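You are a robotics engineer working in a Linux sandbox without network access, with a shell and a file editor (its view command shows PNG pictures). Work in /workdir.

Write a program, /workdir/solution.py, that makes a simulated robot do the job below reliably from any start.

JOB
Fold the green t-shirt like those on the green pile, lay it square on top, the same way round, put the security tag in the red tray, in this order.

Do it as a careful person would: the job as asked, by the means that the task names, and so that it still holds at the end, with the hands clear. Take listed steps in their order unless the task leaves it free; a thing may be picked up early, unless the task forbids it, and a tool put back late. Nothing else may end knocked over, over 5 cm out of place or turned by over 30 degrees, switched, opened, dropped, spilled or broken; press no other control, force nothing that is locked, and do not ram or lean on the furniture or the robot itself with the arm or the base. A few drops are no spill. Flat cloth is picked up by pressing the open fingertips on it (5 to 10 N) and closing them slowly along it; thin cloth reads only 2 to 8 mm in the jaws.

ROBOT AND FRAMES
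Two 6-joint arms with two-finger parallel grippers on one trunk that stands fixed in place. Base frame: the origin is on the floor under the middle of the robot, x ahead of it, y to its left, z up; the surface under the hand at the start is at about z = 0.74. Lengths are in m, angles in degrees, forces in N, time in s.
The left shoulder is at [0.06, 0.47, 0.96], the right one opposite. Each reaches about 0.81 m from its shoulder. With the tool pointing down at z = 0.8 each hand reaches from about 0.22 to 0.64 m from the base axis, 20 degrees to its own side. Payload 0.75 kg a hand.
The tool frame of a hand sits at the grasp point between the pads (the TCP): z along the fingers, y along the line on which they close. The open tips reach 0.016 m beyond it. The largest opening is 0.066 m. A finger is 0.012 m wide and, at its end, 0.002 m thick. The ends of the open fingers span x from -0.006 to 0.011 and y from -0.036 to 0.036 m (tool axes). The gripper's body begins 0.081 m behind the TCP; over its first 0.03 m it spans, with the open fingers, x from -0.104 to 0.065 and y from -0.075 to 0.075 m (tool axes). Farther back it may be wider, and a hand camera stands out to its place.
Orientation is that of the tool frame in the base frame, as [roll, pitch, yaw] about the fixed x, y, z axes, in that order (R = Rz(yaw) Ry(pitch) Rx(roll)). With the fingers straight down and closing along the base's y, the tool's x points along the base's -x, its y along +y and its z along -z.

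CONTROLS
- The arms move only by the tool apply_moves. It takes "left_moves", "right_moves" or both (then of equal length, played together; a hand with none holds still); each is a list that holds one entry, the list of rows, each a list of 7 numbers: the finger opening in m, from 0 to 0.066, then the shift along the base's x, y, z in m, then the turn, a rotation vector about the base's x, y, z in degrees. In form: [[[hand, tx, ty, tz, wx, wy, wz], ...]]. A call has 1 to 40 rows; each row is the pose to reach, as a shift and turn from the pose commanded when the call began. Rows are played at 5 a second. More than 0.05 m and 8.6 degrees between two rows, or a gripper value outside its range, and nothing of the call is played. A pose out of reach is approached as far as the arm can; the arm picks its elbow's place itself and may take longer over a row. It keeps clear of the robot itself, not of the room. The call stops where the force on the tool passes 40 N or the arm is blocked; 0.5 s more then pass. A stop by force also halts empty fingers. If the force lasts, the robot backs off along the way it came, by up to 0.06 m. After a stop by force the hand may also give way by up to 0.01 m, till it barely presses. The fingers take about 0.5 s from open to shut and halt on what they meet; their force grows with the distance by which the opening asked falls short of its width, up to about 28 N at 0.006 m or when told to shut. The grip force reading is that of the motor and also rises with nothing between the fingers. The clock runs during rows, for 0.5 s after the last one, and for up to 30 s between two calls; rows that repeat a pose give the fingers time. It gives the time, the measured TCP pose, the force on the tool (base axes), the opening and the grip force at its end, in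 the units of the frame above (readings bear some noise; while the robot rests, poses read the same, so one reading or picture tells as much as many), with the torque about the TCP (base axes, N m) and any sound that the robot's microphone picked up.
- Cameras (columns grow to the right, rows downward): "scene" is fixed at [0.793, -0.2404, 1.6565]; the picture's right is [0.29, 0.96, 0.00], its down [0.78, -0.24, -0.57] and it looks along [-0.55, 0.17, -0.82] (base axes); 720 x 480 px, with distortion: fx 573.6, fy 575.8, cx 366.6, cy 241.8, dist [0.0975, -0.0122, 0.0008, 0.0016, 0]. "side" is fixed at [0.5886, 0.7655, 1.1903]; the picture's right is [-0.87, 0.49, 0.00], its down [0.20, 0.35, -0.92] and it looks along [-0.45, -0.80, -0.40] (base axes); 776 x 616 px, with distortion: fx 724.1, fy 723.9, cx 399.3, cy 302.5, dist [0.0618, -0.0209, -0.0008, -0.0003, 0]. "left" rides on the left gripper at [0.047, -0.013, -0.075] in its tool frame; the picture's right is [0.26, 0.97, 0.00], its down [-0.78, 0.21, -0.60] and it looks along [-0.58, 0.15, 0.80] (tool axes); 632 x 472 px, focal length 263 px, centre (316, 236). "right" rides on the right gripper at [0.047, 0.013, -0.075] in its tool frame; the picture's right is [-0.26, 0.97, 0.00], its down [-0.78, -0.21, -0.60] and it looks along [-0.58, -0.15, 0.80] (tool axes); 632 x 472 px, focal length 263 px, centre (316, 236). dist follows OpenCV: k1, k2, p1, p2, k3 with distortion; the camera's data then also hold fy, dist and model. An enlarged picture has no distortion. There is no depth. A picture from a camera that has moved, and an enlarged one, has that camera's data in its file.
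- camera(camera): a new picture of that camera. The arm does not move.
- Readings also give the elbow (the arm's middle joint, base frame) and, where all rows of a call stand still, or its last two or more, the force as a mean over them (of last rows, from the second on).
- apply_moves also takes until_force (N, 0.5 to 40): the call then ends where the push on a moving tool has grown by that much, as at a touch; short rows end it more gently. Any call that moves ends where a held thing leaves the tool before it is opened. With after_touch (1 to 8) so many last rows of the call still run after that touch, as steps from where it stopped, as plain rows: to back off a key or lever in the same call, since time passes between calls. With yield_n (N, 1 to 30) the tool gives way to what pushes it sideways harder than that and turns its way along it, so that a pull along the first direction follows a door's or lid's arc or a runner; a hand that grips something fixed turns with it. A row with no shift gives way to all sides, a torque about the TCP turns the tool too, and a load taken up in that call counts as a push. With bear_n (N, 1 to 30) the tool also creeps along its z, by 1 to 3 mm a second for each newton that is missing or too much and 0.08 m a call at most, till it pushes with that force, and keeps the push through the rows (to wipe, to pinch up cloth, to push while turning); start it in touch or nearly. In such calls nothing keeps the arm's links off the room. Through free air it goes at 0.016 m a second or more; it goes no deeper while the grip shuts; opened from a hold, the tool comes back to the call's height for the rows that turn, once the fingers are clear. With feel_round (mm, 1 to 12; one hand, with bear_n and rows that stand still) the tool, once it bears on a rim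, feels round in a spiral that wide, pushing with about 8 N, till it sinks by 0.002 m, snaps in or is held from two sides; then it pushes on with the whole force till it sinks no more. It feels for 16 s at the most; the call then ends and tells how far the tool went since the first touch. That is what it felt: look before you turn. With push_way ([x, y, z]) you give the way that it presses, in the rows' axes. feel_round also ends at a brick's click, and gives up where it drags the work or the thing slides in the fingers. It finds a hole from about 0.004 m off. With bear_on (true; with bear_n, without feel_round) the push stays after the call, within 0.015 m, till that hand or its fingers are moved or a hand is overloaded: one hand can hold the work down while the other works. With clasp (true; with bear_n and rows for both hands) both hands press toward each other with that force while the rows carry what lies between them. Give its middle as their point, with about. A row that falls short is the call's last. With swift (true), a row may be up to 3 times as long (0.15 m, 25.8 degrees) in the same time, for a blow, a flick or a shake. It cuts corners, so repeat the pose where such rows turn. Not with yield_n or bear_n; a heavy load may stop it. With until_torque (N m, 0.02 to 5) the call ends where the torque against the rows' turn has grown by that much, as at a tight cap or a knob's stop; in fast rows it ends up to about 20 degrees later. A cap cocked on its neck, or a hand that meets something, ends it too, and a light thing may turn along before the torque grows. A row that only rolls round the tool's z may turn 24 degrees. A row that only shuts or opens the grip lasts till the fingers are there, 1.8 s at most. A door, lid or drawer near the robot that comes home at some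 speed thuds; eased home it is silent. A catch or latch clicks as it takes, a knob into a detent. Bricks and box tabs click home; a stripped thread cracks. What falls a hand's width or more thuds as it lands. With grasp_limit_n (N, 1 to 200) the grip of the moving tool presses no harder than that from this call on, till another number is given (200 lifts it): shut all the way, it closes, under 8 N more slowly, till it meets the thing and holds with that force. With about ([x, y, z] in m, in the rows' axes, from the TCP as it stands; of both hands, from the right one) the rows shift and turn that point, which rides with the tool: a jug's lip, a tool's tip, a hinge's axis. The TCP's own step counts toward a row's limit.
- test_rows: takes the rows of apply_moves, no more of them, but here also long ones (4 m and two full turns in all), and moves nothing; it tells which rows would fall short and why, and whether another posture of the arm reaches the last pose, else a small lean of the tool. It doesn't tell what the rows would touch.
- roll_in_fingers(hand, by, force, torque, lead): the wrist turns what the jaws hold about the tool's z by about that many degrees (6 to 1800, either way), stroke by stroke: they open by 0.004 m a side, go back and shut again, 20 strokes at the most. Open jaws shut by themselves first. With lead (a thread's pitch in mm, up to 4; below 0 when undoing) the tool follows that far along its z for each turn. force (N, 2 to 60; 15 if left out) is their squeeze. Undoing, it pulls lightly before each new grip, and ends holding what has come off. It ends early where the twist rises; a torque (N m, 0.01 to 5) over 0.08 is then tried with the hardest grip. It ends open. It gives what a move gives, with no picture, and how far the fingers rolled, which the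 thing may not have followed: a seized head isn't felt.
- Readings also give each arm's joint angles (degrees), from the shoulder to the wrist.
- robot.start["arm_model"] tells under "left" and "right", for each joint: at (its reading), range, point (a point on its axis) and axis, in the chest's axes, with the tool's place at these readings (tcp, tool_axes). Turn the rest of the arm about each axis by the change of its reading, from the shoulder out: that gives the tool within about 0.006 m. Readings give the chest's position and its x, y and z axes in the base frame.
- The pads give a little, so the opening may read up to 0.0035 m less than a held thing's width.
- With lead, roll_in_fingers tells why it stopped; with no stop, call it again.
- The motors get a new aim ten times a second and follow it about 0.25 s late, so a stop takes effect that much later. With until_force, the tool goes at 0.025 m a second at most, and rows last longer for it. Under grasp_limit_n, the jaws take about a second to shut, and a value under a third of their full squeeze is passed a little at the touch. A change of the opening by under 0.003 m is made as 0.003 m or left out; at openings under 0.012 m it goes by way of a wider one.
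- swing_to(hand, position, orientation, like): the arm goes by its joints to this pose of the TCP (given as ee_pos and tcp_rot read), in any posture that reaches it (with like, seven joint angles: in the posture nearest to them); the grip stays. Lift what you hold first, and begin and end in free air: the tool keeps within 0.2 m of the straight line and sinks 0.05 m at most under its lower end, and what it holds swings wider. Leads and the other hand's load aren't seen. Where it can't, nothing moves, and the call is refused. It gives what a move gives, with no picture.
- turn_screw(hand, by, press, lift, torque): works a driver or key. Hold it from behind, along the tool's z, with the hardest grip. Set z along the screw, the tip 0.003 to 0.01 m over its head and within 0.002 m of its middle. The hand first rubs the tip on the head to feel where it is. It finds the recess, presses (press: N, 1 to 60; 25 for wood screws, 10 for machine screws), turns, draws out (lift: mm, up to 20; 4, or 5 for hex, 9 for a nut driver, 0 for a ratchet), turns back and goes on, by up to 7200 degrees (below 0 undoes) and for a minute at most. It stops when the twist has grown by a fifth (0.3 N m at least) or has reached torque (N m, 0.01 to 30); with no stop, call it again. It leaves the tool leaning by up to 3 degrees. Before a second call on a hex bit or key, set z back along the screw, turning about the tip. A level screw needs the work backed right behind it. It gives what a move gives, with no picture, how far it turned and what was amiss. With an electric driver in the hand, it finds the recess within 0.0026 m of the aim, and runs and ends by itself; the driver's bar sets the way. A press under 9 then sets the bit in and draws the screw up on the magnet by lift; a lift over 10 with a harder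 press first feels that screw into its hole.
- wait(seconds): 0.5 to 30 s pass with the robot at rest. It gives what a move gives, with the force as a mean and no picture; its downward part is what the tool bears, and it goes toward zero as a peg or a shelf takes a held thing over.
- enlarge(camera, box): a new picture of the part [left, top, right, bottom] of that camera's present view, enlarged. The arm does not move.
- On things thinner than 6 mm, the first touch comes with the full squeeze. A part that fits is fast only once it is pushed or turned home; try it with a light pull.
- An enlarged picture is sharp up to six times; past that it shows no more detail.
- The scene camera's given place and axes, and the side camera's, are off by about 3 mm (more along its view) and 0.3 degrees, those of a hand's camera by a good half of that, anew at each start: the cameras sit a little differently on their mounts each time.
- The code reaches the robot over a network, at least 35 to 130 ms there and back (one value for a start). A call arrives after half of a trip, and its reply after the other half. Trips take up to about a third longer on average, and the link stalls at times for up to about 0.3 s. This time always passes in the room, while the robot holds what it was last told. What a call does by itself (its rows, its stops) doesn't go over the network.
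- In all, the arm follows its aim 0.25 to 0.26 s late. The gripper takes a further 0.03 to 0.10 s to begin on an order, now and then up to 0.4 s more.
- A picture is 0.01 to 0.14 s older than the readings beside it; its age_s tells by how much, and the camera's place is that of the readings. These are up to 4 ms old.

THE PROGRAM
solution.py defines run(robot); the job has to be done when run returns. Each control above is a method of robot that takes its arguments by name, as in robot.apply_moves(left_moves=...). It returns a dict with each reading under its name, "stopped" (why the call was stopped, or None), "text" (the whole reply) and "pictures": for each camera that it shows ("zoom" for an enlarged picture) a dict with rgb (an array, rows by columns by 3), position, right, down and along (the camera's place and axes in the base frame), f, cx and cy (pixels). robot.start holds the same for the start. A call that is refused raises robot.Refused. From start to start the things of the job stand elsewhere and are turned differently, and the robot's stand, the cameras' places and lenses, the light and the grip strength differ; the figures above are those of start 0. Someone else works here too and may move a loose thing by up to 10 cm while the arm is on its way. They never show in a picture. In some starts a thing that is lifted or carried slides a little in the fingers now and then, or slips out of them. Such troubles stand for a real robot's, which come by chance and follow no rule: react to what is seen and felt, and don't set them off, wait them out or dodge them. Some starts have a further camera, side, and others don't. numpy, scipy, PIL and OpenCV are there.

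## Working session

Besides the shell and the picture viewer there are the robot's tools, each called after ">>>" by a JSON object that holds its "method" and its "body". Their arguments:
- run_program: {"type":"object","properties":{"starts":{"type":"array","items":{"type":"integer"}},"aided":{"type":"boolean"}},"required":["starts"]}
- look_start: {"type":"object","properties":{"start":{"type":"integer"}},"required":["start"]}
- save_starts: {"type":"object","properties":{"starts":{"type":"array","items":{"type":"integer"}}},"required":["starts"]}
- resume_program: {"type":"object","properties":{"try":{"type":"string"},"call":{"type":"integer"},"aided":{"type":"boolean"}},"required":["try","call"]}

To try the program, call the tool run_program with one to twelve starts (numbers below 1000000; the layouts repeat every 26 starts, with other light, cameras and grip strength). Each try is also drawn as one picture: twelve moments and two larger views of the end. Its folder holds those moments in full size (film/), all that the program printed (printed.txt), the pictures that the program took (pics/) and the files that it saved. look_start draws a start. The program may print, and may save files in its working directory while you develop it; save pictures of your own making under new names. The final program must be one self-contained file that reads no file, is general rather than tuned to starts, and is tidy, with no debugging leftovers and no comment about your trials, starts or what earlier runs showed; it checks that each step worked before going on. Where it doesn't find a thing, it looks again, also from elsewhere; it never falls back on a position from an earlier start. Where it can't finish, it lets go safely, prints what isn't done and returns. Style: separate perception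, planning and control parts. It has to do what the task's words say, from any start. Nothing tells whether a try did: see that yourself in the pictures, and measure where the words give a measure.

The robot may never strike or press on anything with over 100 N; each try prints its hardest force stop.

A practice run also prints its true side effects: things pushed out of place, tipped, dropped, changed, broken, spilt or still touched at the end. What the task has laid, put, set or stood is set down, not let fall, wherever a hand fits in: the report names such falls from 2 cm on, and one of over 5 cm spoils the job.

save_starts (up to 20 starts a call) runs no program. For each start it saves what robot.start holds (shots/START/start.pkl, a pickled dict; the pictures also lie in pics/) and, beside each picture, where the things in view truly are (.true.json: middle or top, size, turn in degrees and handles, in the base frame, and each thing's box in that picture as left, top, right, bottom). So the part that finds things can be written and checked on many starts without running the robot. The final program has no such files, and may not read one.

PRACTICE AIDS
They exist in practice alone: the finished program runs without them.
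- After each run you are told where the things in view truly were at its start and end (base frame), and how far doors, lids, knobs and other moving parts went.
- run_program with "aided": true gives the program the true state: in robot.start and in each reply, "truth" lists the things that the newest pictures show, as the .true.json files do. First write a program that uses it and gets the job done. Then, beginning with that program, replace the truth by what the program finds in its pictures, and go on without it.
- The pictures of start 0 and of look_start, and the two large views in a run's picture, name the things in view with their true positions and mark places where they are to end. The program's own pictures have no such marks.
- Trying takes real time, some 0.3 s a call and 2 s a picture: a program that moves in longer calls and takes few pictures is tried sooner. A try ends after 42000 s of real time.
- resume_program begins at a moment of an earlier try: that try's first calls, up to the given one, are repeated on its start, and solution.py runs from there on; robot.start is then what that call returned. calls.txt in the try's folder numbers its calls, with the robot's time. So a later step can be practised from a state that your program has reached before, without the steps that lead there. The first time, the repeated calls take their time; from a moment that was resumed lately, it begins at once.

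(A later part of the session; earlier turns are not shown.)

```bash
cd /workdir && cat src/c_plan.py
```

```text
# ======================================================================
# Planning: postures
# ======================================================================

Pinch = namedtuple("Pinch", "hand spot yaw lean cost goal", defaults=(None,))
Hold = namedtuple("Hold", "tip yaw lean lean_to", defaults=(None, 0.0, None))
Box = namedtuple("Box", "frame size top")
GRIPPER_BODY = np.array([at(point, z) for z, corners in
                         ((-0.081, [(-0.104, -0.075), (-0.104, 0.075), (0.065, 0.075), (0.065, -0.075), (-0.104, -0.075)]),
                          (-0.06, [(0.07, -0.035), (0.07, 0.035)])) for point in along_path(corners, 0.03)])
OPEN_FINGERS = np.array([(0.0, side * y, z) for side in (1, -1) for y, z in ((0.036, TIP), (0.05, -0.02))])
STAND_X = 0.195             # the gripper's body has to stay ahead of the robot's stand
NEAREST_X = 0.27            # and so do fingertips that are low and close along x
PILE_GYRATION = 0.08        # the mean distance of the pile's friction from its middle


def looking(position, target, yaw, inset=3.0):
    """The tool pose at a position that has a target some degrees inside the clear part of its camera's picture."""
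    sight = np.asarray(target) - position
    lean = np.degrees(np.arctan2(np.hypot(sight[0], sight[1]), -sight[2]))
    return Pose(np.asarray(position, float), tool(yaw, lean, bearing(sight)) @ rot_y(inset))


def drawn_in(hand, point, radius):
    """A point, drawn toward a hand's shoulder until it lies within a radius of it."""
    beyond = max(distance(point[:2], SHOULDER[hand][:2]) - radius, 0.0)
    return np.asarray(point, float) - at(beyond * direction(heading(hand, point)), 0.0)


def overhead_poses(pile, along):
    """Two poses of the right hand whose camera looks down across the pile, as steeply as the reach allows."""
    left, right = (at(placed([along, aside], pile), 1.11) for aside in (0.04, -0.08))
    for radius in np.arange(0.54, 0.37, -0.02):
        shift = min((drawn_in("right", point, radius) - point for point in (left, right)), key=lambda shift: shift[0])
        poses = [looking(point + shift, at(placed([along, 0.0], pile), PILE_TOP), pile[2] + 15.0, 4.0) for point in (left, right)]
        if min(leeway("right", pose) for pose in poses) > 4.0:
            break
    return poses


def survey_poses(hand):
    """Varied postures from which a hand's camera sees the table."""
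    side = SIDE[hand]
    places = (((0.34, 0.16, 1.17), (0.42, 0.05), 0), ((0.30, 0.34, 1.12), (0.48, 0.15), -35),
              ((0.34, 0.52, 1.15), (0.38, 0.35), 10), ((0.52, 0.46, 1.12), (0.60, 0.42), 0),
              ((0.50, 0.26, 1.06), (0.47, 0.28), -45), ((0.40, 0.30, 1.05), (0.38, 0.12), 25),
              ((0.45, 0.17, 1.15), (0.62, 0.08), 0))
    poses = [looking(np.array([p[0], side * p[1], p[2]]), at((t[0], side * t[1]), TABLE_Z), side * yaw)
             for p, t, yaw in places]
    return poses + [carrying(hand, np.array([0.46, side * y, 1.09]), -98.0 * side, lean) for y, lean in ((0.21, 0.0), (0.36, 20.0))]


def tip_pose(tip, R):
    return Pose(np.asarray(tip, float) - TIP * R[:, 2], R)


def pinch_at(hand, spot, yaws=None, slack=90.0, z=TABLE_Z, best_lean=5.0):
    """The Pinch with both fingertips on a spot that is turned within slack of one of some yaws; None if out of reach."""
    outward = heading(hand, spot)
    if distance(spot, SHOULDER[hand][:2]) > 0.76:
        return None
    options = []
    for wish in (outward, outward + 180.0) if yaws is None else yaws:
        for off in np.arange(-slack, slack + 0.1, 10.0):
            turn = wrap(wish + off - outward)
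            if abs(turn) < 125.0:
                options += [(abs(lean - best_lean) / 30.0 + abs(off) / slack + abs(turn) / 300.0, outward + turn, lean)
                            for lean in np.arange(-30.0, 45.1, 5.0)]
    for cost, yaw, lean in sorted(options):
        if min(leeway(hand, tip_pose(at(spot, height), tool(yaw, lean))) for height in (z - 0.003, z + 0.04)) > 1.0:
            return Pinch(hand, at(spot, z), yaw, lean, cost)
    return None


def pinch_pair(spots, closing, z=TABLE_Z):
    """Pinches of both hands that close along a heading and lean apart as far as the grippers need; or None."""
    needed = (0.238 - distance(*spots.values())) / 0.0022
    for best_lean in np.arange(5.0, 40.1, 5.0):
        pinches = [pinch_at(hand, spots[hand], [closing - 90.0 * SIDE[hand]], 30.0, z, best_lean) for hand in HANDS]
        if None not in pinches and sum(pinch.lean for pinch in pinches) >= needed:
            return pinches
    return None


def leaning_apart(hand, tip, axis, ahead=0.0):
    """The Hold at a point that closes along an axis, its fingers pointing toward the other hand and ahead."""
    for inward in (30.0, 25.0, 20.0, 15.0):
        lean = np.array([ahead, -SIDE[hand] * inward])
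        hold = Hold(tip, axis - 90.0 * SIDE[hand], float(np.linalg.norm(lean)), axis + bearing(lean))
        if leeway(hand, carrying(hand, *hold)) > 1.0:
            break
    return hold


def pressing(start, end, z, turn=0.0):
    """The nearer hand and its poses, fingertips level, that go from one point to another as they turn."""
    _, hand, outward = min(max((distance(point, SHOULDER[hand][:2]), hand, heading(hand, point)) for point in (start, end))
                                for hand in HANDS)
    poses = []
    for part in np.linspace(0.0, 1.0, 5):
        options = [tip_pose(at(start + (end - start) * part, z), tool(outward + (part - 0.5) * turn, lean))
                   for lean in np.arange(0.0, 45.1, 5.0)]
        options = [pose for pose in options if min(leeway(hand, pose), leeway(hand, Pose(pose.p + 0.03 * UP, pose.R))) > 2.0]
        if not options:
            raise Trouble("a thing to be slid is out of reach")
        poses.append(options[0])
    return hand, poses


def shoving(frame, point, normal):
    """The right hand's pose, low at a point of a frame, that faces along a normal; None if it does not fit."""
    for lean in (15.0, 10.0, 5.0, 0.0):
        pose = tip_pose(at(placed(point, frame), TABLE_Z + 0.013), tool(frame[2] + normal, lean))
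        if leeway("right", pose) > 2.0 and (GRIPPER_BODY @ pose.R[0]).min() + pose.p[0] > STAND_X:
            return pose
    return None


def pile_push(pile, goal, tag):
    """The frame nearest to a goal that a push on a side takes the pile to, and the hand's poses; None if none helps.

    The pile follows the two fingertips as long as the force that its motion asks for passes between them.
    Its far side is out of reach, so it is rather left too near."""
    def error(frame):
        return distance(frame[:2], goal[:2] - [0.008, 0.0]) + abs(wrap(frame[2] - goal[2])) / 500.0

    options = []
    for normal, slant, length, turn in product((0, -90, 90), range(-30, 31, 10), np.geomspace(0.015, 0.17, 9), range(-30, 31, 5)):
        depth, width = np.array(PILE_SIZE if normal == 0 else PILE_SIZE[::-1]) / 2
        lever = -(depth * np.sin(np.radians(slant)) + PILE_GYRATION ** 2 * np.radians(turn) / length) / np.cos(np.radians(slant))
        frames = [frame_from(np.r_[part * length * direction(normal + slant + part * turn / 2), part * turn], pile)
                  for part in ((0.0, 0.33, 0.67, 1.0) if abs(lever) < width - 0.025 else ())]
        if frames and error(frames[-1]) < error(pile) - 0.008:
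            points = [placed([out - depth, np.clip(lever, 0.05 - width, width - 0.05)], (0.0, 0.0, normal)) for out in (-0.03, -0.002)]
            options.append((error(frames[-1]) + 0.1 * abs(lever), frames, points, normal))
    for _, frames, (outside, touch), normal in sorted(options, key=lambda option: option[0]):
        way = [(pile, outside)] + [(frame, touch) for frame in frames] + [(frames[-1], outside)]
        poses = [shoving(frame, point, normal) for frame, point in way]
        if (None not in poses and min(distance(pose.p[:2], tag[:2]) for pose in poses) > TAG_RADIUS + 0.045
                and gap(hull(rectangle(*PILE_SIZE, frames[1]), rectangle(*PILE_SIZE, frames[-1])), tag[None, :2]) > TAG_RADIUS):
            return frames[-1], poses
    return None


def reaches(hand, tip):
    return leeway(hand, carrying(hand, tip, heading(hand, tip))) > 1.0


def carrying(hand, tip, yaw, lean=0.0, lean_to=None):
    return within_reach(hand, tip, tool(yaw, lean, lean_to))


def raised(hand, pose, by, aside=(0.0, 0.0)):
    """A pose that much higher, drawn toward the shoulder as far as the reach asks."""
    inward = -at(direction(heading(hand, pose.p)), 0.0)
    poses = [Pose(pose.p + at(aside, by) + back * inward, pose.R) for back in np.arange(0.0, by + 0.01, 0.005)]
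    return max(poses, key=lambda pose: min(leeway(hand, pose), 2.0))


def halfway(hand, start, end):
    """The pose between two others, turned the way round that the wrist can go."""
    return Pose((start.p + end.p) / 2, forward(hand, (inverse(hand, start) + inverse(hand, end)) / 2).R)


def within_reach(hand, tip, wish):
    """The pose with the fingertips at a point, leaning outward from the one wished as far as the reach asks."""
    outward = heading(hand, tip)
    best, most = None, -np.inf
    for tilt in sorted(np.arange(-40.0, 111.0, 5.0), key=abs):
        pose = tip_pose(tip, turn_matrix(at(-across(direction(outward)), 0.0) * tilt) @ wish)
        room = min(leeway(hand, pose), 1000.0 * (clearance(pose) - TABLE_Z))
        if room > 3.0:
            return pose
        shortfall = room - 1000.0 * max(0.0, distance(pose.p - WRIST * pose.R[:, 2], SHOULDER[hand]) - 0.6)
        if shortfall > most:
            best, most = pose, shortfall
    return best


def clearance(pose):
    """The height of the lowest point of the gripper's body and camera."""
    return float((GRIPPER_BODY @ pose.R[2]).min() + pose.p[2])


def crowding(pose, box):
    """How far the gripper and its open fingers come into the room around a Box, or into the robot's stand."""
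    points = np.vstack([GRIPPER_BODY, OPEN_FINGERS]) @ pose.R.T + pose.p
    outside = (np.abs(seen_from(points[:, :2], box.frame)) - np.array(box.size[:2]) / 2).max(1)
    return max(np.minimum(0.025 - outside, box.top + 0.02 - points[:, 2]).max(), STAND_X - points[:, 0].min(), 0.0)


def level_holds(hand, way, boxes, closing=None):
    """Holds of one lean in which a hand fits between Boxes at the points of a way and turns little on it.

    At the last point the fingers close along the heading given."""
    def cost(point, yaw, lean):
        pose = tip_pose(point, tool(yaw, lean))
        return 200.0 * max(crowding(pose, box) for box in boxes) + max(0.0, 3.0 - leeway(hand, pose))

    yaws = heading(hand, np.mean(way, axis=0)) + np.arange(-135.0, 136.0, 15.0)
    turning = ((yaws[:, None] - yaws) / 60.0) ** 2
    options = []
    for lean in (0.0, 10.0, 20.0, -15.0):
        totals, chains = abs(lean) / 30.0 + np.abs(yaws - yaws.mean()) / 400.0, [[] for _ in yaws]
        for point in way:
            chains = [chains[before] + [Hold(point, yaw, lean)] for before, yaw in zip((totals + turning).argmin(1), yaws)]
            totals = (totals + turning).min(1) + [cost(point, yaw, lean) for yaw in yaws]
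        if closing is not None:
            totals += np.abs((yaws - closing) % 180.0 - 90.0) / 40.0
        options.append((totals.min(), chains[totals.argmin()]))
    return min(options, key=lambda option: option[0])[1]


def arc(start, end, rise, count=6):
    """Points on a flattened half circle from one point to another."""
    return [start + (end - start) * (1 - np.cos(angle)) / 2 + UP * rise * np.sin(angle)
            for angle in np.linspace(0.0, np.pi, count + 1)[1:]]


# ======================================================================
# Planning: the use of the table
# ======================================================================

SHIRT_OUTLINE = both_halves(HALF_SHIRT)
BODY_OUTLINE = both_halves(HALF_SHIRT[[0, 1, 2, 3, 4, 7, 8, 9]])
TABLE_LENGTH = 1.29
FOOT = PILE_SIZE[0] / 2 + 0.04      # the hanging package is let down this far ahead of the middle of the pile


def hull(*polygons):
    return cv2.convexHull(np.vstack(polygons).astype(np.float32))[:, 0].astype(float)


def gap(polygon, other):
    """The least distance from a polygon to the outline of another; negative where they overlap."""
    contour = np.asarray(polygon, np.float32) * 1000.0
    return min(-cv2.pointPolygonTest(contour, tuple(1000.0 * point), True)
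               for point in along_path(np.vstack([other, other[:1]]))) / 1000.0


class Table:
    """Where the shirt is worked on, and where the other things stand meanwhile."""

    def __init__(self, near_edge, left_edge):
        self.near, self.left, self.right = near_edge, left_edge, left_edge - TABLE_LENGTH
        self.y = min(max(0.015, self.right + 0.55), left_edge - 0.41)
        hem = max(near_edge + 0.012, NEAREST_X) if near_edge < 0.285 else NEAREST_X
        self.spread = np.array([hem + SHIRT_LENGTH, self.y, 0.0])
        self.turning = np.array([max(0.385, near_edge + 0.145), self.y + 0.13, -38.0])
        self.lifting = np.r_[max(0.385, near_edge + 0.08), self.turning[1:]]
        self.swept = hull(placed(SHIRT_OUTLINE, self.spread), rectangle(0.02, 0.38, (NEAREST_X, self.y, 0.0)))

    def tray_berth(self, tray):
        """Where the tray is out of the shirt's way; None if it is so already."""
        if tray[1] > self.y and gap(hull(self.swept, self.turning[:2] + 0.15 * RIM), rectangle(*TRAY_SIZE[:2], tray)) > 0.04:
            return None
        return np.array([max(self.near + 0.1, 0.33), min(self.left - 0.07, self.y + 0.38), 0.0])

    def pile_berth(self, pile):
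        """Where the pile is out of the shirt's way: as near its place as may be."""
        for y in np.arange(pile[1], min(pile[1], self.right + 0.125) - 0.005, -0.01):
            berth = np.array([pile[0], y, pile[2]])
            if gap(self.swept, rectangle(*PILE_SIZE, berth)) > 0.025:
                break
        return berth

    def pile_dock(self, pile, package=None, pinch=None):
        """The nearest place for the pile at which both hands can lay the folded shirt on it.

        It leaves room for the package, a polygon, and for the right hand's Pinch on it."""
        package = rectangle(*PILE_SIZE, self.lifting) if package is None else package
        nearest = max(self.near + 0.105, 0.412)
        places = [np.array([x, y, yaw]) for x in nearest + np.arange(0.0, 0.1, 0.02) for y in np.arange(-0.24, -0.1, 0.01)
                  for yaw in {max(pile[2], least) for least in (-10.0, 0.0, 10.0)}]

        def shortfall(place):
            reach = distance(placed([FOOT, 0.07], place), SHOULDER["left"][:2])
            crowded = crowding(tip_pose(pinch.spot, tool(pinch.yaw, pinch.lean)), Box(place, PILE_SIZE, PILE_TOP)) if pinch else 0.0
            return max(reach - 0.735, 0.0) + crowded + max(0.03 - gap(package, rectangle(*PILE_SIZE, place)), 0.0)

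        return min(places, key=lambda place: 20.0 * shortfall(place) + distance(place[:2], pile[:2])
                   + abs(place[2] - pile[2]) / 150.0)

    def tag_berth(self, tag, piles):
        """The nearest spot where the tag is clear of the shirt and of the pile's way; None if it is so already."""
        taken = (self.swept, hull(*[rectangle(PILE_SIZE[0] + 0.03, PILE_SIZE[1] + 0.03, pile) for pile in piles]))

        def room(spot):
            return min(gap(polygon, spot + TAG_RADIUS * RIM) for polygon in taken)

        if room(tag[:2]) > 0.045:
            return None
        spots = [np.array([x, y]) for x in np.arange(max(self.near + 0.04, 0.29), 0.6, 0.02)
                 for y in np.arange(max(self.right + 0.05, -0.75), -0.25, 0.02)]
        return min(spots, key=lambda spot: 20.0 * max(0.065 - room(spot), 0.0) + distance(spot, tag[:2]))

    def tag_leg(self, tag, tray, pile):
        """The hand that moves the tag next, and whereto: the tray, or a spot where the other hand takes over."""
        def reach(hand, spot):
            return distance(spot[:2], SHOULDER[hand][:2])

        both = {hand: max(reach(hand, tag), reach(hand, tray)) for hand in HANDS}
        if min(both.values()) < 0.62:
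            return min(both, key=both.get), tray
        taken = (rectangle(*PILE_SIZE, pile), rectangle(*TRAY_SIZE[:2], tray))
        spots = [np.array([x, y]) for x in np.arange(max(self.near + 0.06, 0.31), 0.5, 0.02) for y in np.arange(-0.14, 0.15, 0.02)]
        return min(HANDS, key=lambda hand: reach(hand, tag)), min(spots, key=lambda spot: (
            max(max(reach(hand, spot) for hand in HANDS), 0.56)
            + sum(3.0 * max(wish - gap(polygon, spot + TAG_RADIUS * RIM), 0.0) for polygon, wish in zip(taken, (0.1, 0.04)))))

    def tag_way(self, hand, start, goal, pile, tray):
        """Points from the table to the table that lead low round the pile if there is room, else over it; both are Boxes."""
        outline, corners = rectangle(*PILE_SIZE, pile.frame), rectangle(PILE_SIZE[0] + 0.13, PILE_SIZE[1] + 0.13, pile.frame)
        usable = [corner for corner in corners
                  if corner[0] > max(self.near + 0.02, NEAREST_X + 0.01) and distance(corner, SHOULDER[hand][:2]) < 0.69]
        ways = [np.array([start[:2], *via, goal[:2]])
                for via in [[]] + [[a] for a in usable] + [[a, b] for a in usable for b in usable if a is not b]]
        least = min(0.05, gap(outline, ways[0][:1]) - 0.002)
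        way = min((way for way in ways if gap(outline, np.vstack([way, way[::-1]])) > least),
                  key=lambda way: np.linalg.norm(np.diff(way, axis=0), axis=1).sum(), default=None)
        points, z = along_path(ways[0] if way is None else way, 0.04), TABLE_Z + 0.028
        if gap(rectangle(*TRAY_SIZE[:2], tray.frame), points) < 0.05:
            z = tray.top + 0.021
        if way is None:
            z = pile.top + 0.02
        return [at(start, TABLE_Z + 0.003)] + [at(point, z) for point in points] + [at(goal, TABLE_Z + 0.009)]


# ======================================================================
# Planning: how the shirt is folded
# ======================================================================

SLEEVE, HEM, ANYWHERE = (-0.22, 0.0, -0.12, 0.35), (-0.6, -0.3, -0.39, 0.8), (-0.6, 0.0, -0.2, 0.0)


def farthest_for_both(y, span, z):
    """The largest x at which both hands reach their ends of a span."""
    return next((x for x in np.arange(0.74, 0.4, -0.01)
                 if all(reaches(hand, np.array([x, y + SIDE[hand] * span / 2, z])) for hand in HANDS)), 0.4)


def hem_pinches(cloth, hem):
    """Pinches at both corners of the spread shirt's hem."""
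    corners = {hand: cloth.corner(np.r_[placed([0.0, SIDE[hand] * HEM_WIDTH / 2], hem), hem[2]],
                                  np.array([-1.0, SIDE[hand]])) for hand in HANDS}
    return pinch_pair({hand: placed([0.01, -0.02 * SIDE[hand]], (*corners[hand], hem[2])) for hand in HANDS}, hem[2])


def end_spots(cloth, frame, u, way, inset):
    """Spots in a frame, just inside both corners of the end of a strip that lies one way from u."""
    sides = {hand: cloth.edge(frame, (u, 0.0), (0.0, SIDE[hand]))[1] for hand in HANDS}
    margin = np.interp(sides["left"] - sides["right"], (0.135, 0.15, 0.175, 0.193), (0.008, 0.015, 0.015, 0.024))
    return {hand: cloth.edge(frame, (u - 0.04 * way, sides[hand] - margin * SIDE[hand]), (way, 0.0)) - [inset * way, 0.0]
            for hand in HANDS}


def side_fold(cloth, frame, side, part, near_edge):
    """A list with the Pinch and goal that fold in what stands out on a part of one side; empty if nothing does."""
    low, high, best, weight = part
    local = seen_from(cloth.outline, frame)
    out = np.where((low < local[:, 0]) & (local[:, 0] < high) & (cloth.outline[:, 0] > near_edge + 0.018),
                   side * local[:, 1] - FOLD, -1.0)
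    if out.max() < 0.017:
        return []
    merit = out - weight * np.abs(local[:, 0] - best)
    options = []
    for index in [i for i in np.argsort(-merit) if out[i] > 0.4 * out.max()][:240:4]:
        spot = cloth.outline[index] + 0.011 * cloth.inward(cloth.outline[index])
        u, v = seen_from(spot, frame)
        depth = 2 * FOLD + 0.005 - side * v
        if u < -0.25:
            u, depth = max(u - 0.02 * (part is HEM), 0.012 - SHIRT_LENGTH), min(depth, 0.011)
        for back in (0.0, 0.015, 0.03):
            goal = placed([u - back, side * depth], frame)
            goal[0] = max(goal[0], NEAREST_X)
            for hand in HANDS:
                pinch = reaches(hand, at(goal, TABLE_Z + 0.03)) and pinch_at(hand, spot, (frame[2], frame[2] + 180.0), 60.0)
                if pinch:
                    strain = max(0.0, distance(goal, SHOULDER[hand][:2]) - 0.62)
                    options.append((0.008 * pinch.cost + 0.15 * strain + 0.4 * back - merit[index], pinch._replace(goal=goal)))
        if len(options) > 12:
            break
    if not options:
        raise Trouble("a side of the shirt is out of reach")
    return [min(options, key=lambda option: option[0])[1]]


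def sleeve_tuck(frame, side, reach):
    """The same for the end of a sleeve that lay turned in, reached out only so far, and points outward after the fold."""
    end = min(2 * FOLD + HALF_SHIRT[:, 1].max() - 2 * reach, FOLD)
    if end < FOLD - 0.035:
        return []
    pinch = pinch_at("left" if side > 0 else "right", placed([-0.115, side * (end - 0.018)], frame), (frame[2],), 60.0)
    return [pinch._replace(goal=placed([-0.12, side * 0.025], frame))] if pinch else []


def end_pinches(cloth, frame, u, way, inset, nearest=NEAREST_X):
    """Pinches of both hands at the corners of the end of a strip; None if there are none."""
    spots = {hand: placed(spot, frame) for hand, spot in end_spots(cloth, frame, u, way, inset).items()}
    return pinch_pair({hand: np.maximum(spot, [nearest, -1.0]) for hand, spot in spots.items()}, frame[2])


def half_fold(cloth, frame, pinches):
    """The Holds by which both hands take the hem that they pinch over to the shoulders."""
    hems, shoulders = end_spots(cloth, frame, -0.38, -1, 0.01), end_spots(cloth, frame, -0.07, 1, 0.042)
    held = {pinch.hand: seen_from(pinch.spot[:2], frame) for pinch in pinches}
    overhang = np.mean([held[hand][0] - hems[hand][0] for hand in HANDS])
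    middle, half = (shoulders["left"] + shoulders["right"]) / 2 - [overhang, 0.0], (held["left"][1] - held["right"][1]) / 2
    back = np.clip(placed(middle, frame)[0] - 0.645, 0.0, 0.1)
    paths = {}
    for hand in HANDS:
        start = at(np.maximum(placed(held[hand] - [back, 0.0], frame), [NEAREST_X + 0.004, -1.0]), TABLE_Z + 0.015)
        goal = at(placed(middle + [-back, SIDE[hand] * half], frame), TABLE_Z + 0.025)
        paths[hand] = [leaning_apart(hand, point, frame[2], -12.0 if point[0] < NEAREST_X + 0.05 else 0.0)
                       for point in [start] + arc(start, goal, 0.15, 8)]
    return paths


class Transfer:
    """The Holds by which both hands lift a package by its crease and draw it onto the pile from beyond."""

    def __init__(self, package, size, pinches):
        left, right = (seen_from(pinch.spot[:2], package) for pinch in pinches)
        (self.u, self.v), (self.skew, self.half) = (left + right) / 2, (left - right) / 2
        self.package, self.length = package, size[0] / 2 + self.u
        self.high = PILE_TOP + self.length + 0.025

    def holds(self, stages):
        """Each stage gives a frame, the place of the hands along it, their height, and how far the held end is turned over."""
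        def hold(hand, frame, u, z, over):
            along, above = SIDE[hand] * self.skew * direction(over)
            return leaning_apart(hand, at(placed([u + along, self.v + SIDE[hand] * self.half], frame), z + above), frame[2])

        return {hand: [hold(hand, *stage) for stage in stages] for hand in HANDS}

    def lift(self, pile):
        back = self.u - 0.3 * self.length
        between = np.r_[(placed([back, 0.0], self.package) + placed([FOOT, 0.0], pile)) / 2, (self.package[2] + pile[2]) / 2]
        return self.holds([(self.package, self.u - part * self.length, TABLE_Z + rise * self.length, over)
                           for part, rise, over in ((0.02, 0.2, 30), (0.15, 0.65, 70), (0.4, 1.0, 90))]
                          + [(self.package, back, self.high, 90), (between, 0.0, self.high, 90), (pile, FOOT, self.high, 90)])

    def lay(self, pile):
        touch, end = PILE_TOP + self.length - 0.015, PILE_SIZE[0] / 2 - self.length - 0.002
        return self.holds([(pile, *stage) for stage in (
            (0.1, touch, 90), (0.045, touch - 0.03, 110), (-0.03, PILE_TOP + 0.105, 125),
            (end + 0.012, PILE_TOP + 0.04, 160), (end, PILE_TOP + 0.012, 180))])


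def collar_offset(top, pile):
    """How far to the left of the pile's middle line the collar of its top shirt lies."""
    return seen_from(placed([PILE_SIZE[0] / 2, 0.0], top), pile)[1]


def collar_pull(top, pile):
    """The Pinch at a shoulder of the top shirt, with the goal that draws its collar onto the pile's middle line."""
    spot = np.array([0.055, -0.05 * np.sign(collar_offset(top, pile))])
    pinch = pinch_at("right", placed(spot, top), (pile[2], pile[2] + 90.0), 30.0, STACK_TOP - 0.012)
    return pinch and pinch._replace(goal=placed(spot * [1.0, 1.1] + [seen_from(top[:2], pile)[0], 0.0], pile))
```

```bash
cd /workdir && cat src/a_geometry.py; cat dev/hooks.py
```

```text
"""Fold the green t-shirt, lay it on the green pile, put the security tag in the red tray."""
from collections import namedtuple
from itertools import product

import cv2
import numpy as np
from scipy import ndimage
from scipy.optimize import least_squares, minimize
from scipy.spatial.transform import Rotation

# ======================================================================
# Geometry and kinematics
# ======================================================================

HANDS = ("left", "right")
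SIDE = {"left": 1.0, "right": -1.0}
OTHER = {"left": "right", "right": "left"}
SHOULDER = {hand: np.array([0.06, 0.47 * SIDE[hand], 0.96]) for hand in HANDS}
UPPER_ARM, FOREARM, WRIST = 0.30594, 0.3, 0.2
UPPER_ARM_BEND = 11.31
JOINT_LOW = np.array([-170.0, -100.0, 14.0, -170.0, -100.0, -170.0])
JOINT_HIGH = np.array([170.0, 68.0, 170.0, 170.0, 122.0, 170.0])
FINGERS_DOWN = np.diag([-1.0, 1.0, -1.0])
TIP = 0.016                 # the fingertips reach this far beyond the TCP
OPEN = 0.066
TABLE_Z = 0.74
UP = np.array([0.0, 0.0, 1.0])

Pose = namedtuple("Pose", "p R")


class Trouble(Exception):
    """A step did not work."""


def rot_z(degrees):
    c, s = np.cos(np.radians(degrees)), np.sin(np.radians(degrees))
    return np.array([[c, -s, 0.0], [s, c, 0.0], [0.0, 0.0, 1.0]])


def rot_y(degrees):
    c, s = np.cos(np.radians(degrees)), np.sin(np.radians(degrees))
    return np.array([[c, 0.0, s], [0.0, 1.0, 0.0], [-s, 0.0, c]])


def turn_matrix(vector):
    """The rotation of a rotation vector in degrees."""
    return cv2.Rodrigues(np.radians(np.asarray(vector, float)))[0]


def turn_vector(matrix):
    return Rotation.from_matrix(matrix).as_rotvec(degrees=True)


def wrap(degrees):
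    return (degrees + 180.0) % 360.0 - 180.0


def bearing(vector):
    return np.degrees(np.arctan2(vector[1], vector[0]))


def direction(degrees):
    return np.array([np.cos(np.radians(degrees)), np.sin(np.radians(degrees))])


def unit(vector):
    return vector / (np.linalg.norm(vector) + 1e-12)


def across(vector):
    """The plane vector a quarter turn to the left."""
    return np.array([-vector[1], vector[0]])


def distance(a, b):
    return float(np.linalg.norm(np.asarray(a) - np.asarray(b)))


def at(xy, z):
    return np.array([xy[0], xy[1], z], float)


def placed(points, frame):
    """Plane points given in a frame (x, y, yaw), in the base frame."""
    return np.asarray(points, float) @ rot_z(frame[2])[:2, :2].T + np.asarray(frame[:2])


def seen_from(points, frame):
    """Plane points given in the base frame, in a frame (x, y, yaw)."""
    return (np.asarray(points, float) - np.asarray(frame[:2])) @ rot_z(frame[2])[:2, :2]


def frame_in(frame, base):
    """A frame as it is seen from another."""
    return np.r_[seen_from(frame[:2], base), wrap(frame[2] - base[2])]


def frame_from(offset, base):
    """The frame that lies at an offset from another."""
    return np.r_[placed(offset[:2], base), wrap(base[2] + offset[2])]


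def tool(yaw, lean=0.0, lean_to=None):
    """Fingers down, closing across the heading yaw, then leaning to point toward lean_to."""
    axis = at(-across(direction(yaw if lean_to is None else lean_to)), 0.0)
    return turn_matrix(axis * lean) @ rot_z(yaw) @ FINGERS_DOWN


def heading(hand, point):
    return bearing(np.asarray(point)[:2] - SHOULDER[hand][:2])


def arm_points(hand, q):
    """Elbow and wrist centre at the joint angles q."""
    waist = rot_z(q[0])
    elbow = SHOULDER[hand] + UPPER_ARM * waist @ rot_y(q[1] + UPPER_ARM_BEND)[:, 2]
    return elbow, elbow + FOREARM * waist @ rot_y(q[1] + q[2])[:, 2]


def forward(hand, q):
    R = rot_z(q[0]) @ rot_y(q[1] + q[2]) @ rot_z(q[3]) @ rot_y(q[4]) @ rot_z(q[5])
    return Pose(arm_points(hand, q)[1] + WRIST * R[:, 2], R)


def inverse(hand, pose):
    """Joint angles with the elbow up and the forearm unflipped; too far a pose stretches the arm."""
    v = pose.p - WRIST * pose.R[:, 2] - SHOULDER[hand]
    out, span = np.hypot(v[0], v[1]), np.linalg.norm(v)
    cosine = (UPPER_ARM ** 2 + span ** 2 - FOREARM ** 2) / (2 * UPPER_ARM * span)
    upper = np.arctan2(out, v[2]) - np.arccos(np.clip(cosine, -1.0, 1.0))
    fore = np.degrees(np.arctan2(out - UPPER_ARM * np.sin(upper), v[2] - UPPER_ARM * np.cos(upper)))
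    shoulder = np.degrees(upper) - UPPER_ARM_BEND
    W = (rot_z(bearing(v)) @ rot_y(fore)).T @ pose.R
    roll, spin = bearing(W[:2, 2]), bearing((-W[2, 0], W[2, 1]))
    pitch = np.degrees(np.arccos(np.clip(W[2, 2], -1.0, 1.0)))
    if abs(roll) > 110.0:
        roll, pitch, spin = wrap(roll + 180.0), -pitch, wrap(spin + 180.0)
    return np.array([bearing(v), shoulder, fore - shoulder, roll, pitch, spin])


def leeway(hand, pose):
    """Degrees by which the arm stays inside its limits and off its stretched postures."""
    q = inverse(hand, pose)
    return min((q - JOINT_LOW).min(), (JOINT_HIGH - q).min(), q[4] - 8.0, 80.0 - abs(q[3]))


class ArmErrors:
    """The offsets between an arm's read and true joint angles, and of its camera on its mount."""

    def __init__(self, hand, values=None):
        self.hand = hand
        self.values = np.zeros(12) if values is None else np.asarray(values, float)

    def shifted(self, pose, sign, q=None):
        q = inverse(self.hand, pose) if q is None else q
        before, after = forward(self.hand, q), forward(self.hand, q + sign * self.values[:6])
        return Pose(pose.p + after.p - before.p, after.R @ before.R.T @ pose.R)

    def true(self, read, q=None):
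        return self.shifted(read, 1.0, q)

    def read(self, true):
        return self.shifted(true, -1.0)

    def camera(self, read, camera, q=None):
        """The true pose of the camera whose pose was given beside the tool pose read."""
        true = self.true(read, q)
        offset = read.R.T @ (camera.p - read.p) + self.values[9:]
        return Pose(true.p + true.R @ offset, true.R @ turn_matrix(self.values[6:9]) @ read.R.T @ camera.R)
import traceback
def _wrap(cls,name,before=None,after=None):
    if not hasattr(cls,name): return
    f=getattr(cls,name)
    def g(self,*a,**k):
        if before: before(self,*a,**k)
        r=f(self,*a,**k)
        if after: after(self,r,*a,**k)
        return r
    setattr(cls,name,g)
STAGE=['start']
def _stage(n): 
    def b(self,*a,**k): STAGE[0]=n; trace('==',n)
    return b
for _n,_t in (('fetch','fetch'),('stretch','stretch'),('lay_by_hem','flat'),('fold_sides','side'),('fold_half','half'),('turn_round','turn'),('lay_on_pile','drape'),('move_tray','tray'),('move_tag','tag')): _wrap(Job,_n,before=_stage(_t))
def _cl(self,r,views):
    shot(STAGE[0]+('1' if len(views)==1 else ''),views,lines=[r.outline[::3]] if r else []); state('seen',self.arms)
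def truths(tag):
    if SPY.truth: trace(tag,[(t['name'][:6],np.round(t['centre'],3).tolist(),t.get('yaw')) for t in SPY.truth if 'centre' in t and t['name'] in('folded green t-shirt','red tray','security tag')])
_wrap(Job,'cloth_in',after=_cl)
_wrap(Job,'survey',after=lambda s,r: trace('cal',round(s.calibration.error,2),'edges',round(s.table.near,3),round(s.table.left,3),'place',s.table.spread,'pile',s.pile,'tray',s.tray,'tag',s.tag))
_wrap(Hands,'pinch',before=lambda s,p,*o: trace('pinch',*[f'{q.hand} {q.spot} {q.yaw:.0f} {q.lean:.0f}' for q in p]),after=lambda s,r,*a: state('pinched '+str(r),s.arms))
_wrap(Hands,'carry',after=lambda s,r,*a,**k: state('carried',s.arms))
_wrap(Hands,'slide',before=lambda s,*a: trace('slide',*a),after=lambda s,r,*a,**k: state('slid',s.arms))

_wrap(Job,'find',after=lambda s,r,k,*a: (trace('found',k,r),truths('  true')))
_wrap(Job,'look_at_pile',after=lambda s,r: (trace('pile',s.pile,round(s.top_height,3)),truths('  true')))
LASTV=[None]
_wrap(Job,'views_of',after=lambda s,r,*a:LASTV.__setitem__(0,r))
def judge(tag):
    if not SPY.truth: return
    t=SPY.shirt(); p=[x for x in SPY.truth if x['name']=='folded green t-shirt' and 'centre' in x and x['centre'][2]>0.785]
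    if p:
        f=np.r_[p[0]['centre'][:2],p[0]['yaw']+90]; r=lambda q:np.round(1000*seen_from(np.array(q)[...,:2],f)).astype(int).tolist()
        trace('JUDGE',tag,'pile',f,'corners',r(t['corners']),'neck',r(t['neck']),'own',r(t['own_corners']),'top',t['top_z'],'open',t['lies_open'])
def _onpile(s,r,*a):
    shot('onpile',r,lines=[rectangle(*PILE_SIZE,s.pile)],z=PILE_TOP+0.015); judge(STAGE[0])
    trace('STACK',frame_in(s.top,s.pile),'collar',round(collar_offset(s.top,s.pile),3),'over',overhang(r,s.pile),'h',round(s.top_height,3))
_wrap(Job,'look_at_stack',after=_onpile)
_wrap(Job,'look_at_pile',after=lambda s,r: STAGE[0] in('back','tray','check') and s.beneath is not None and _onpile(s,r))
_wrap(Job,'square_up',before=_stage('square')); _wrap(Job,'lies_square',before=_stage('check'))
_wrap(Hands,'push',before=lambda s,h,p:trace('push',np.round(p[0].p,3),np.round(p[-2].p,3)),after=lambda s,r,*a:state('pushed',s.arms))
_pp=pile_push
def pile_push(*a):
    r=_pp(*a); trace('pushplan',a[0],'->',r and r[0],'goal',a[1]); return r
_wrap(Cloth,'sleeve_reach',after=lambda s,r,f,side:trace('reach',side,round(r,3)))
_wrap(Arms,'correct',before=lambda s,hs:[trace('FAR',h,np.round(s.read(h).p-s.wish[h].p,3),np.round(s.wish[h].p,2)) for h in hs if s.miss(h)>0.045])
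def peek(J):
    for n in ('scene','right'):
        J.eyes.robot.camera(camera=n)
        if any(t['name']=='green t-shirt' for t in SPY.truth): break
    t=SPY.shirt(); q=lambda p:np.round(1000*np.r_[seen_from(p[:2],J.pile),np.array(p[2:])-PILE_TOP]).astype(int).tolist()
    return dict(hands=[q(J.arms.tip(h)) for h in HANDS],neck=q(t['neck']),own=[q(c) for c in t['own_corners']],corners=[q(c) for c in t['corners']],top=t['top_z'])
_wrap(Job,'put_back',before=_stage('back'))
_wrap(Job,'approach',after=lambda s,r,k,*a:(trace('approached',k,r)))
_wrap(Hands,'grasp',after=lambda s,r,h,*a:trace('grasped',h,s.arms.tip(h),s.arms.width(h)))
_wrap(Hands,'let_go',before=lambda s:trace('LETGO',traceback.format_exc().strip().split('\n')[-1][-90:]))
_wrap(Cloth,'collar_depth',after=lambda s,r,*a:trace('collar',round(r,4)))
_wrap(Table,'pile_dock',after=lambda s,r,*a:trace('dock',r))
_wrap(Cloth,'fit',after=lambda s,r,*a,**k: trace('fit',r,'share',round(s.share(placed(BODY_OUTLINE,r),JOB[0].table.near),3)))
_wrap(Cloth,'box',after=lambda s,r,*a,**k: trace('box',*r))
_wrap(Cloth,'strip',after=lambda s,r,*a,**k: trace('strip',r[0],np.round(r[1][::2],3)))
_wrap(Cloth,'still_in',after=lambda s,r,*a,**k: r or trace('MOVED?'))
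JOB=[None]
_wrap(Job,'__init__',after=lambda s,r,*a: JOB.__setitem__(0,s))
_run=run
def run(robot):
    robot=spy(robot)
    try: _run(robot)
    except Exception: trace(traceback.format_exc()); print(traceback.format_exc()[-300:])
def _dump(name):
    def b(J,*a,**k):
        d={k_:v for k_,v in J.__dict__.items() if k_ in('pile','tray','tag','pile_home','tray_home','top','top_height','beneath','frame','folded','undone')}
        pickle.dump(dict(job=d,arms={h:J.calibration.arms[h].values for h in HANDS},mounts=J.calibration.mounts,edges=(J.table.near,J.table.left),
            fingers={h:np.packbits(m) for h,m in J.eyes.fingers.items()},aim={h:tuple(J.arms.aim[h]) for h in HANDS},grip=J.arms.grip,yaw=J.hands.yaw,mask=np.packbits(J.cloth.mask),args=a,state={k_:v for k_,v in J.arms.state.items() if k_!='pictures'}),open(f's{SPY.n:03d}_{name}.st','wb'))
    return b
for _n in ('fold_sides','fold_half','turn_round','lay_on_pile','square_up','put_back'): _wrap(Job,_n,before=_dump(_n))
_wrap(Arms,'correct',before=lambda s,hs:any(s.miss(h)>0.08 for h in hs) and trace('TEXT',' '.join(l for l in s.state['text'].split('\n') if not l.startswith(('left_','right_','chest','time_s')))[:400].replace('\n',' ')))
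_wrap(Job,'drape',before=lambda s,*a:trace('HANG',peek(s)))
_wrap(Hands,'must',before=lambda s,st,**k:k.get('bear_n')==1 and trace('setdown0',[np.round(s.arms.tip(h),3) for h in st]),after=lambda s,r,st,**k:k.get('bear_n')==1 and trace('setdown1',[(np.round(s.arms.tip(h),3),s.arms.width(h)) for h in st]))
```

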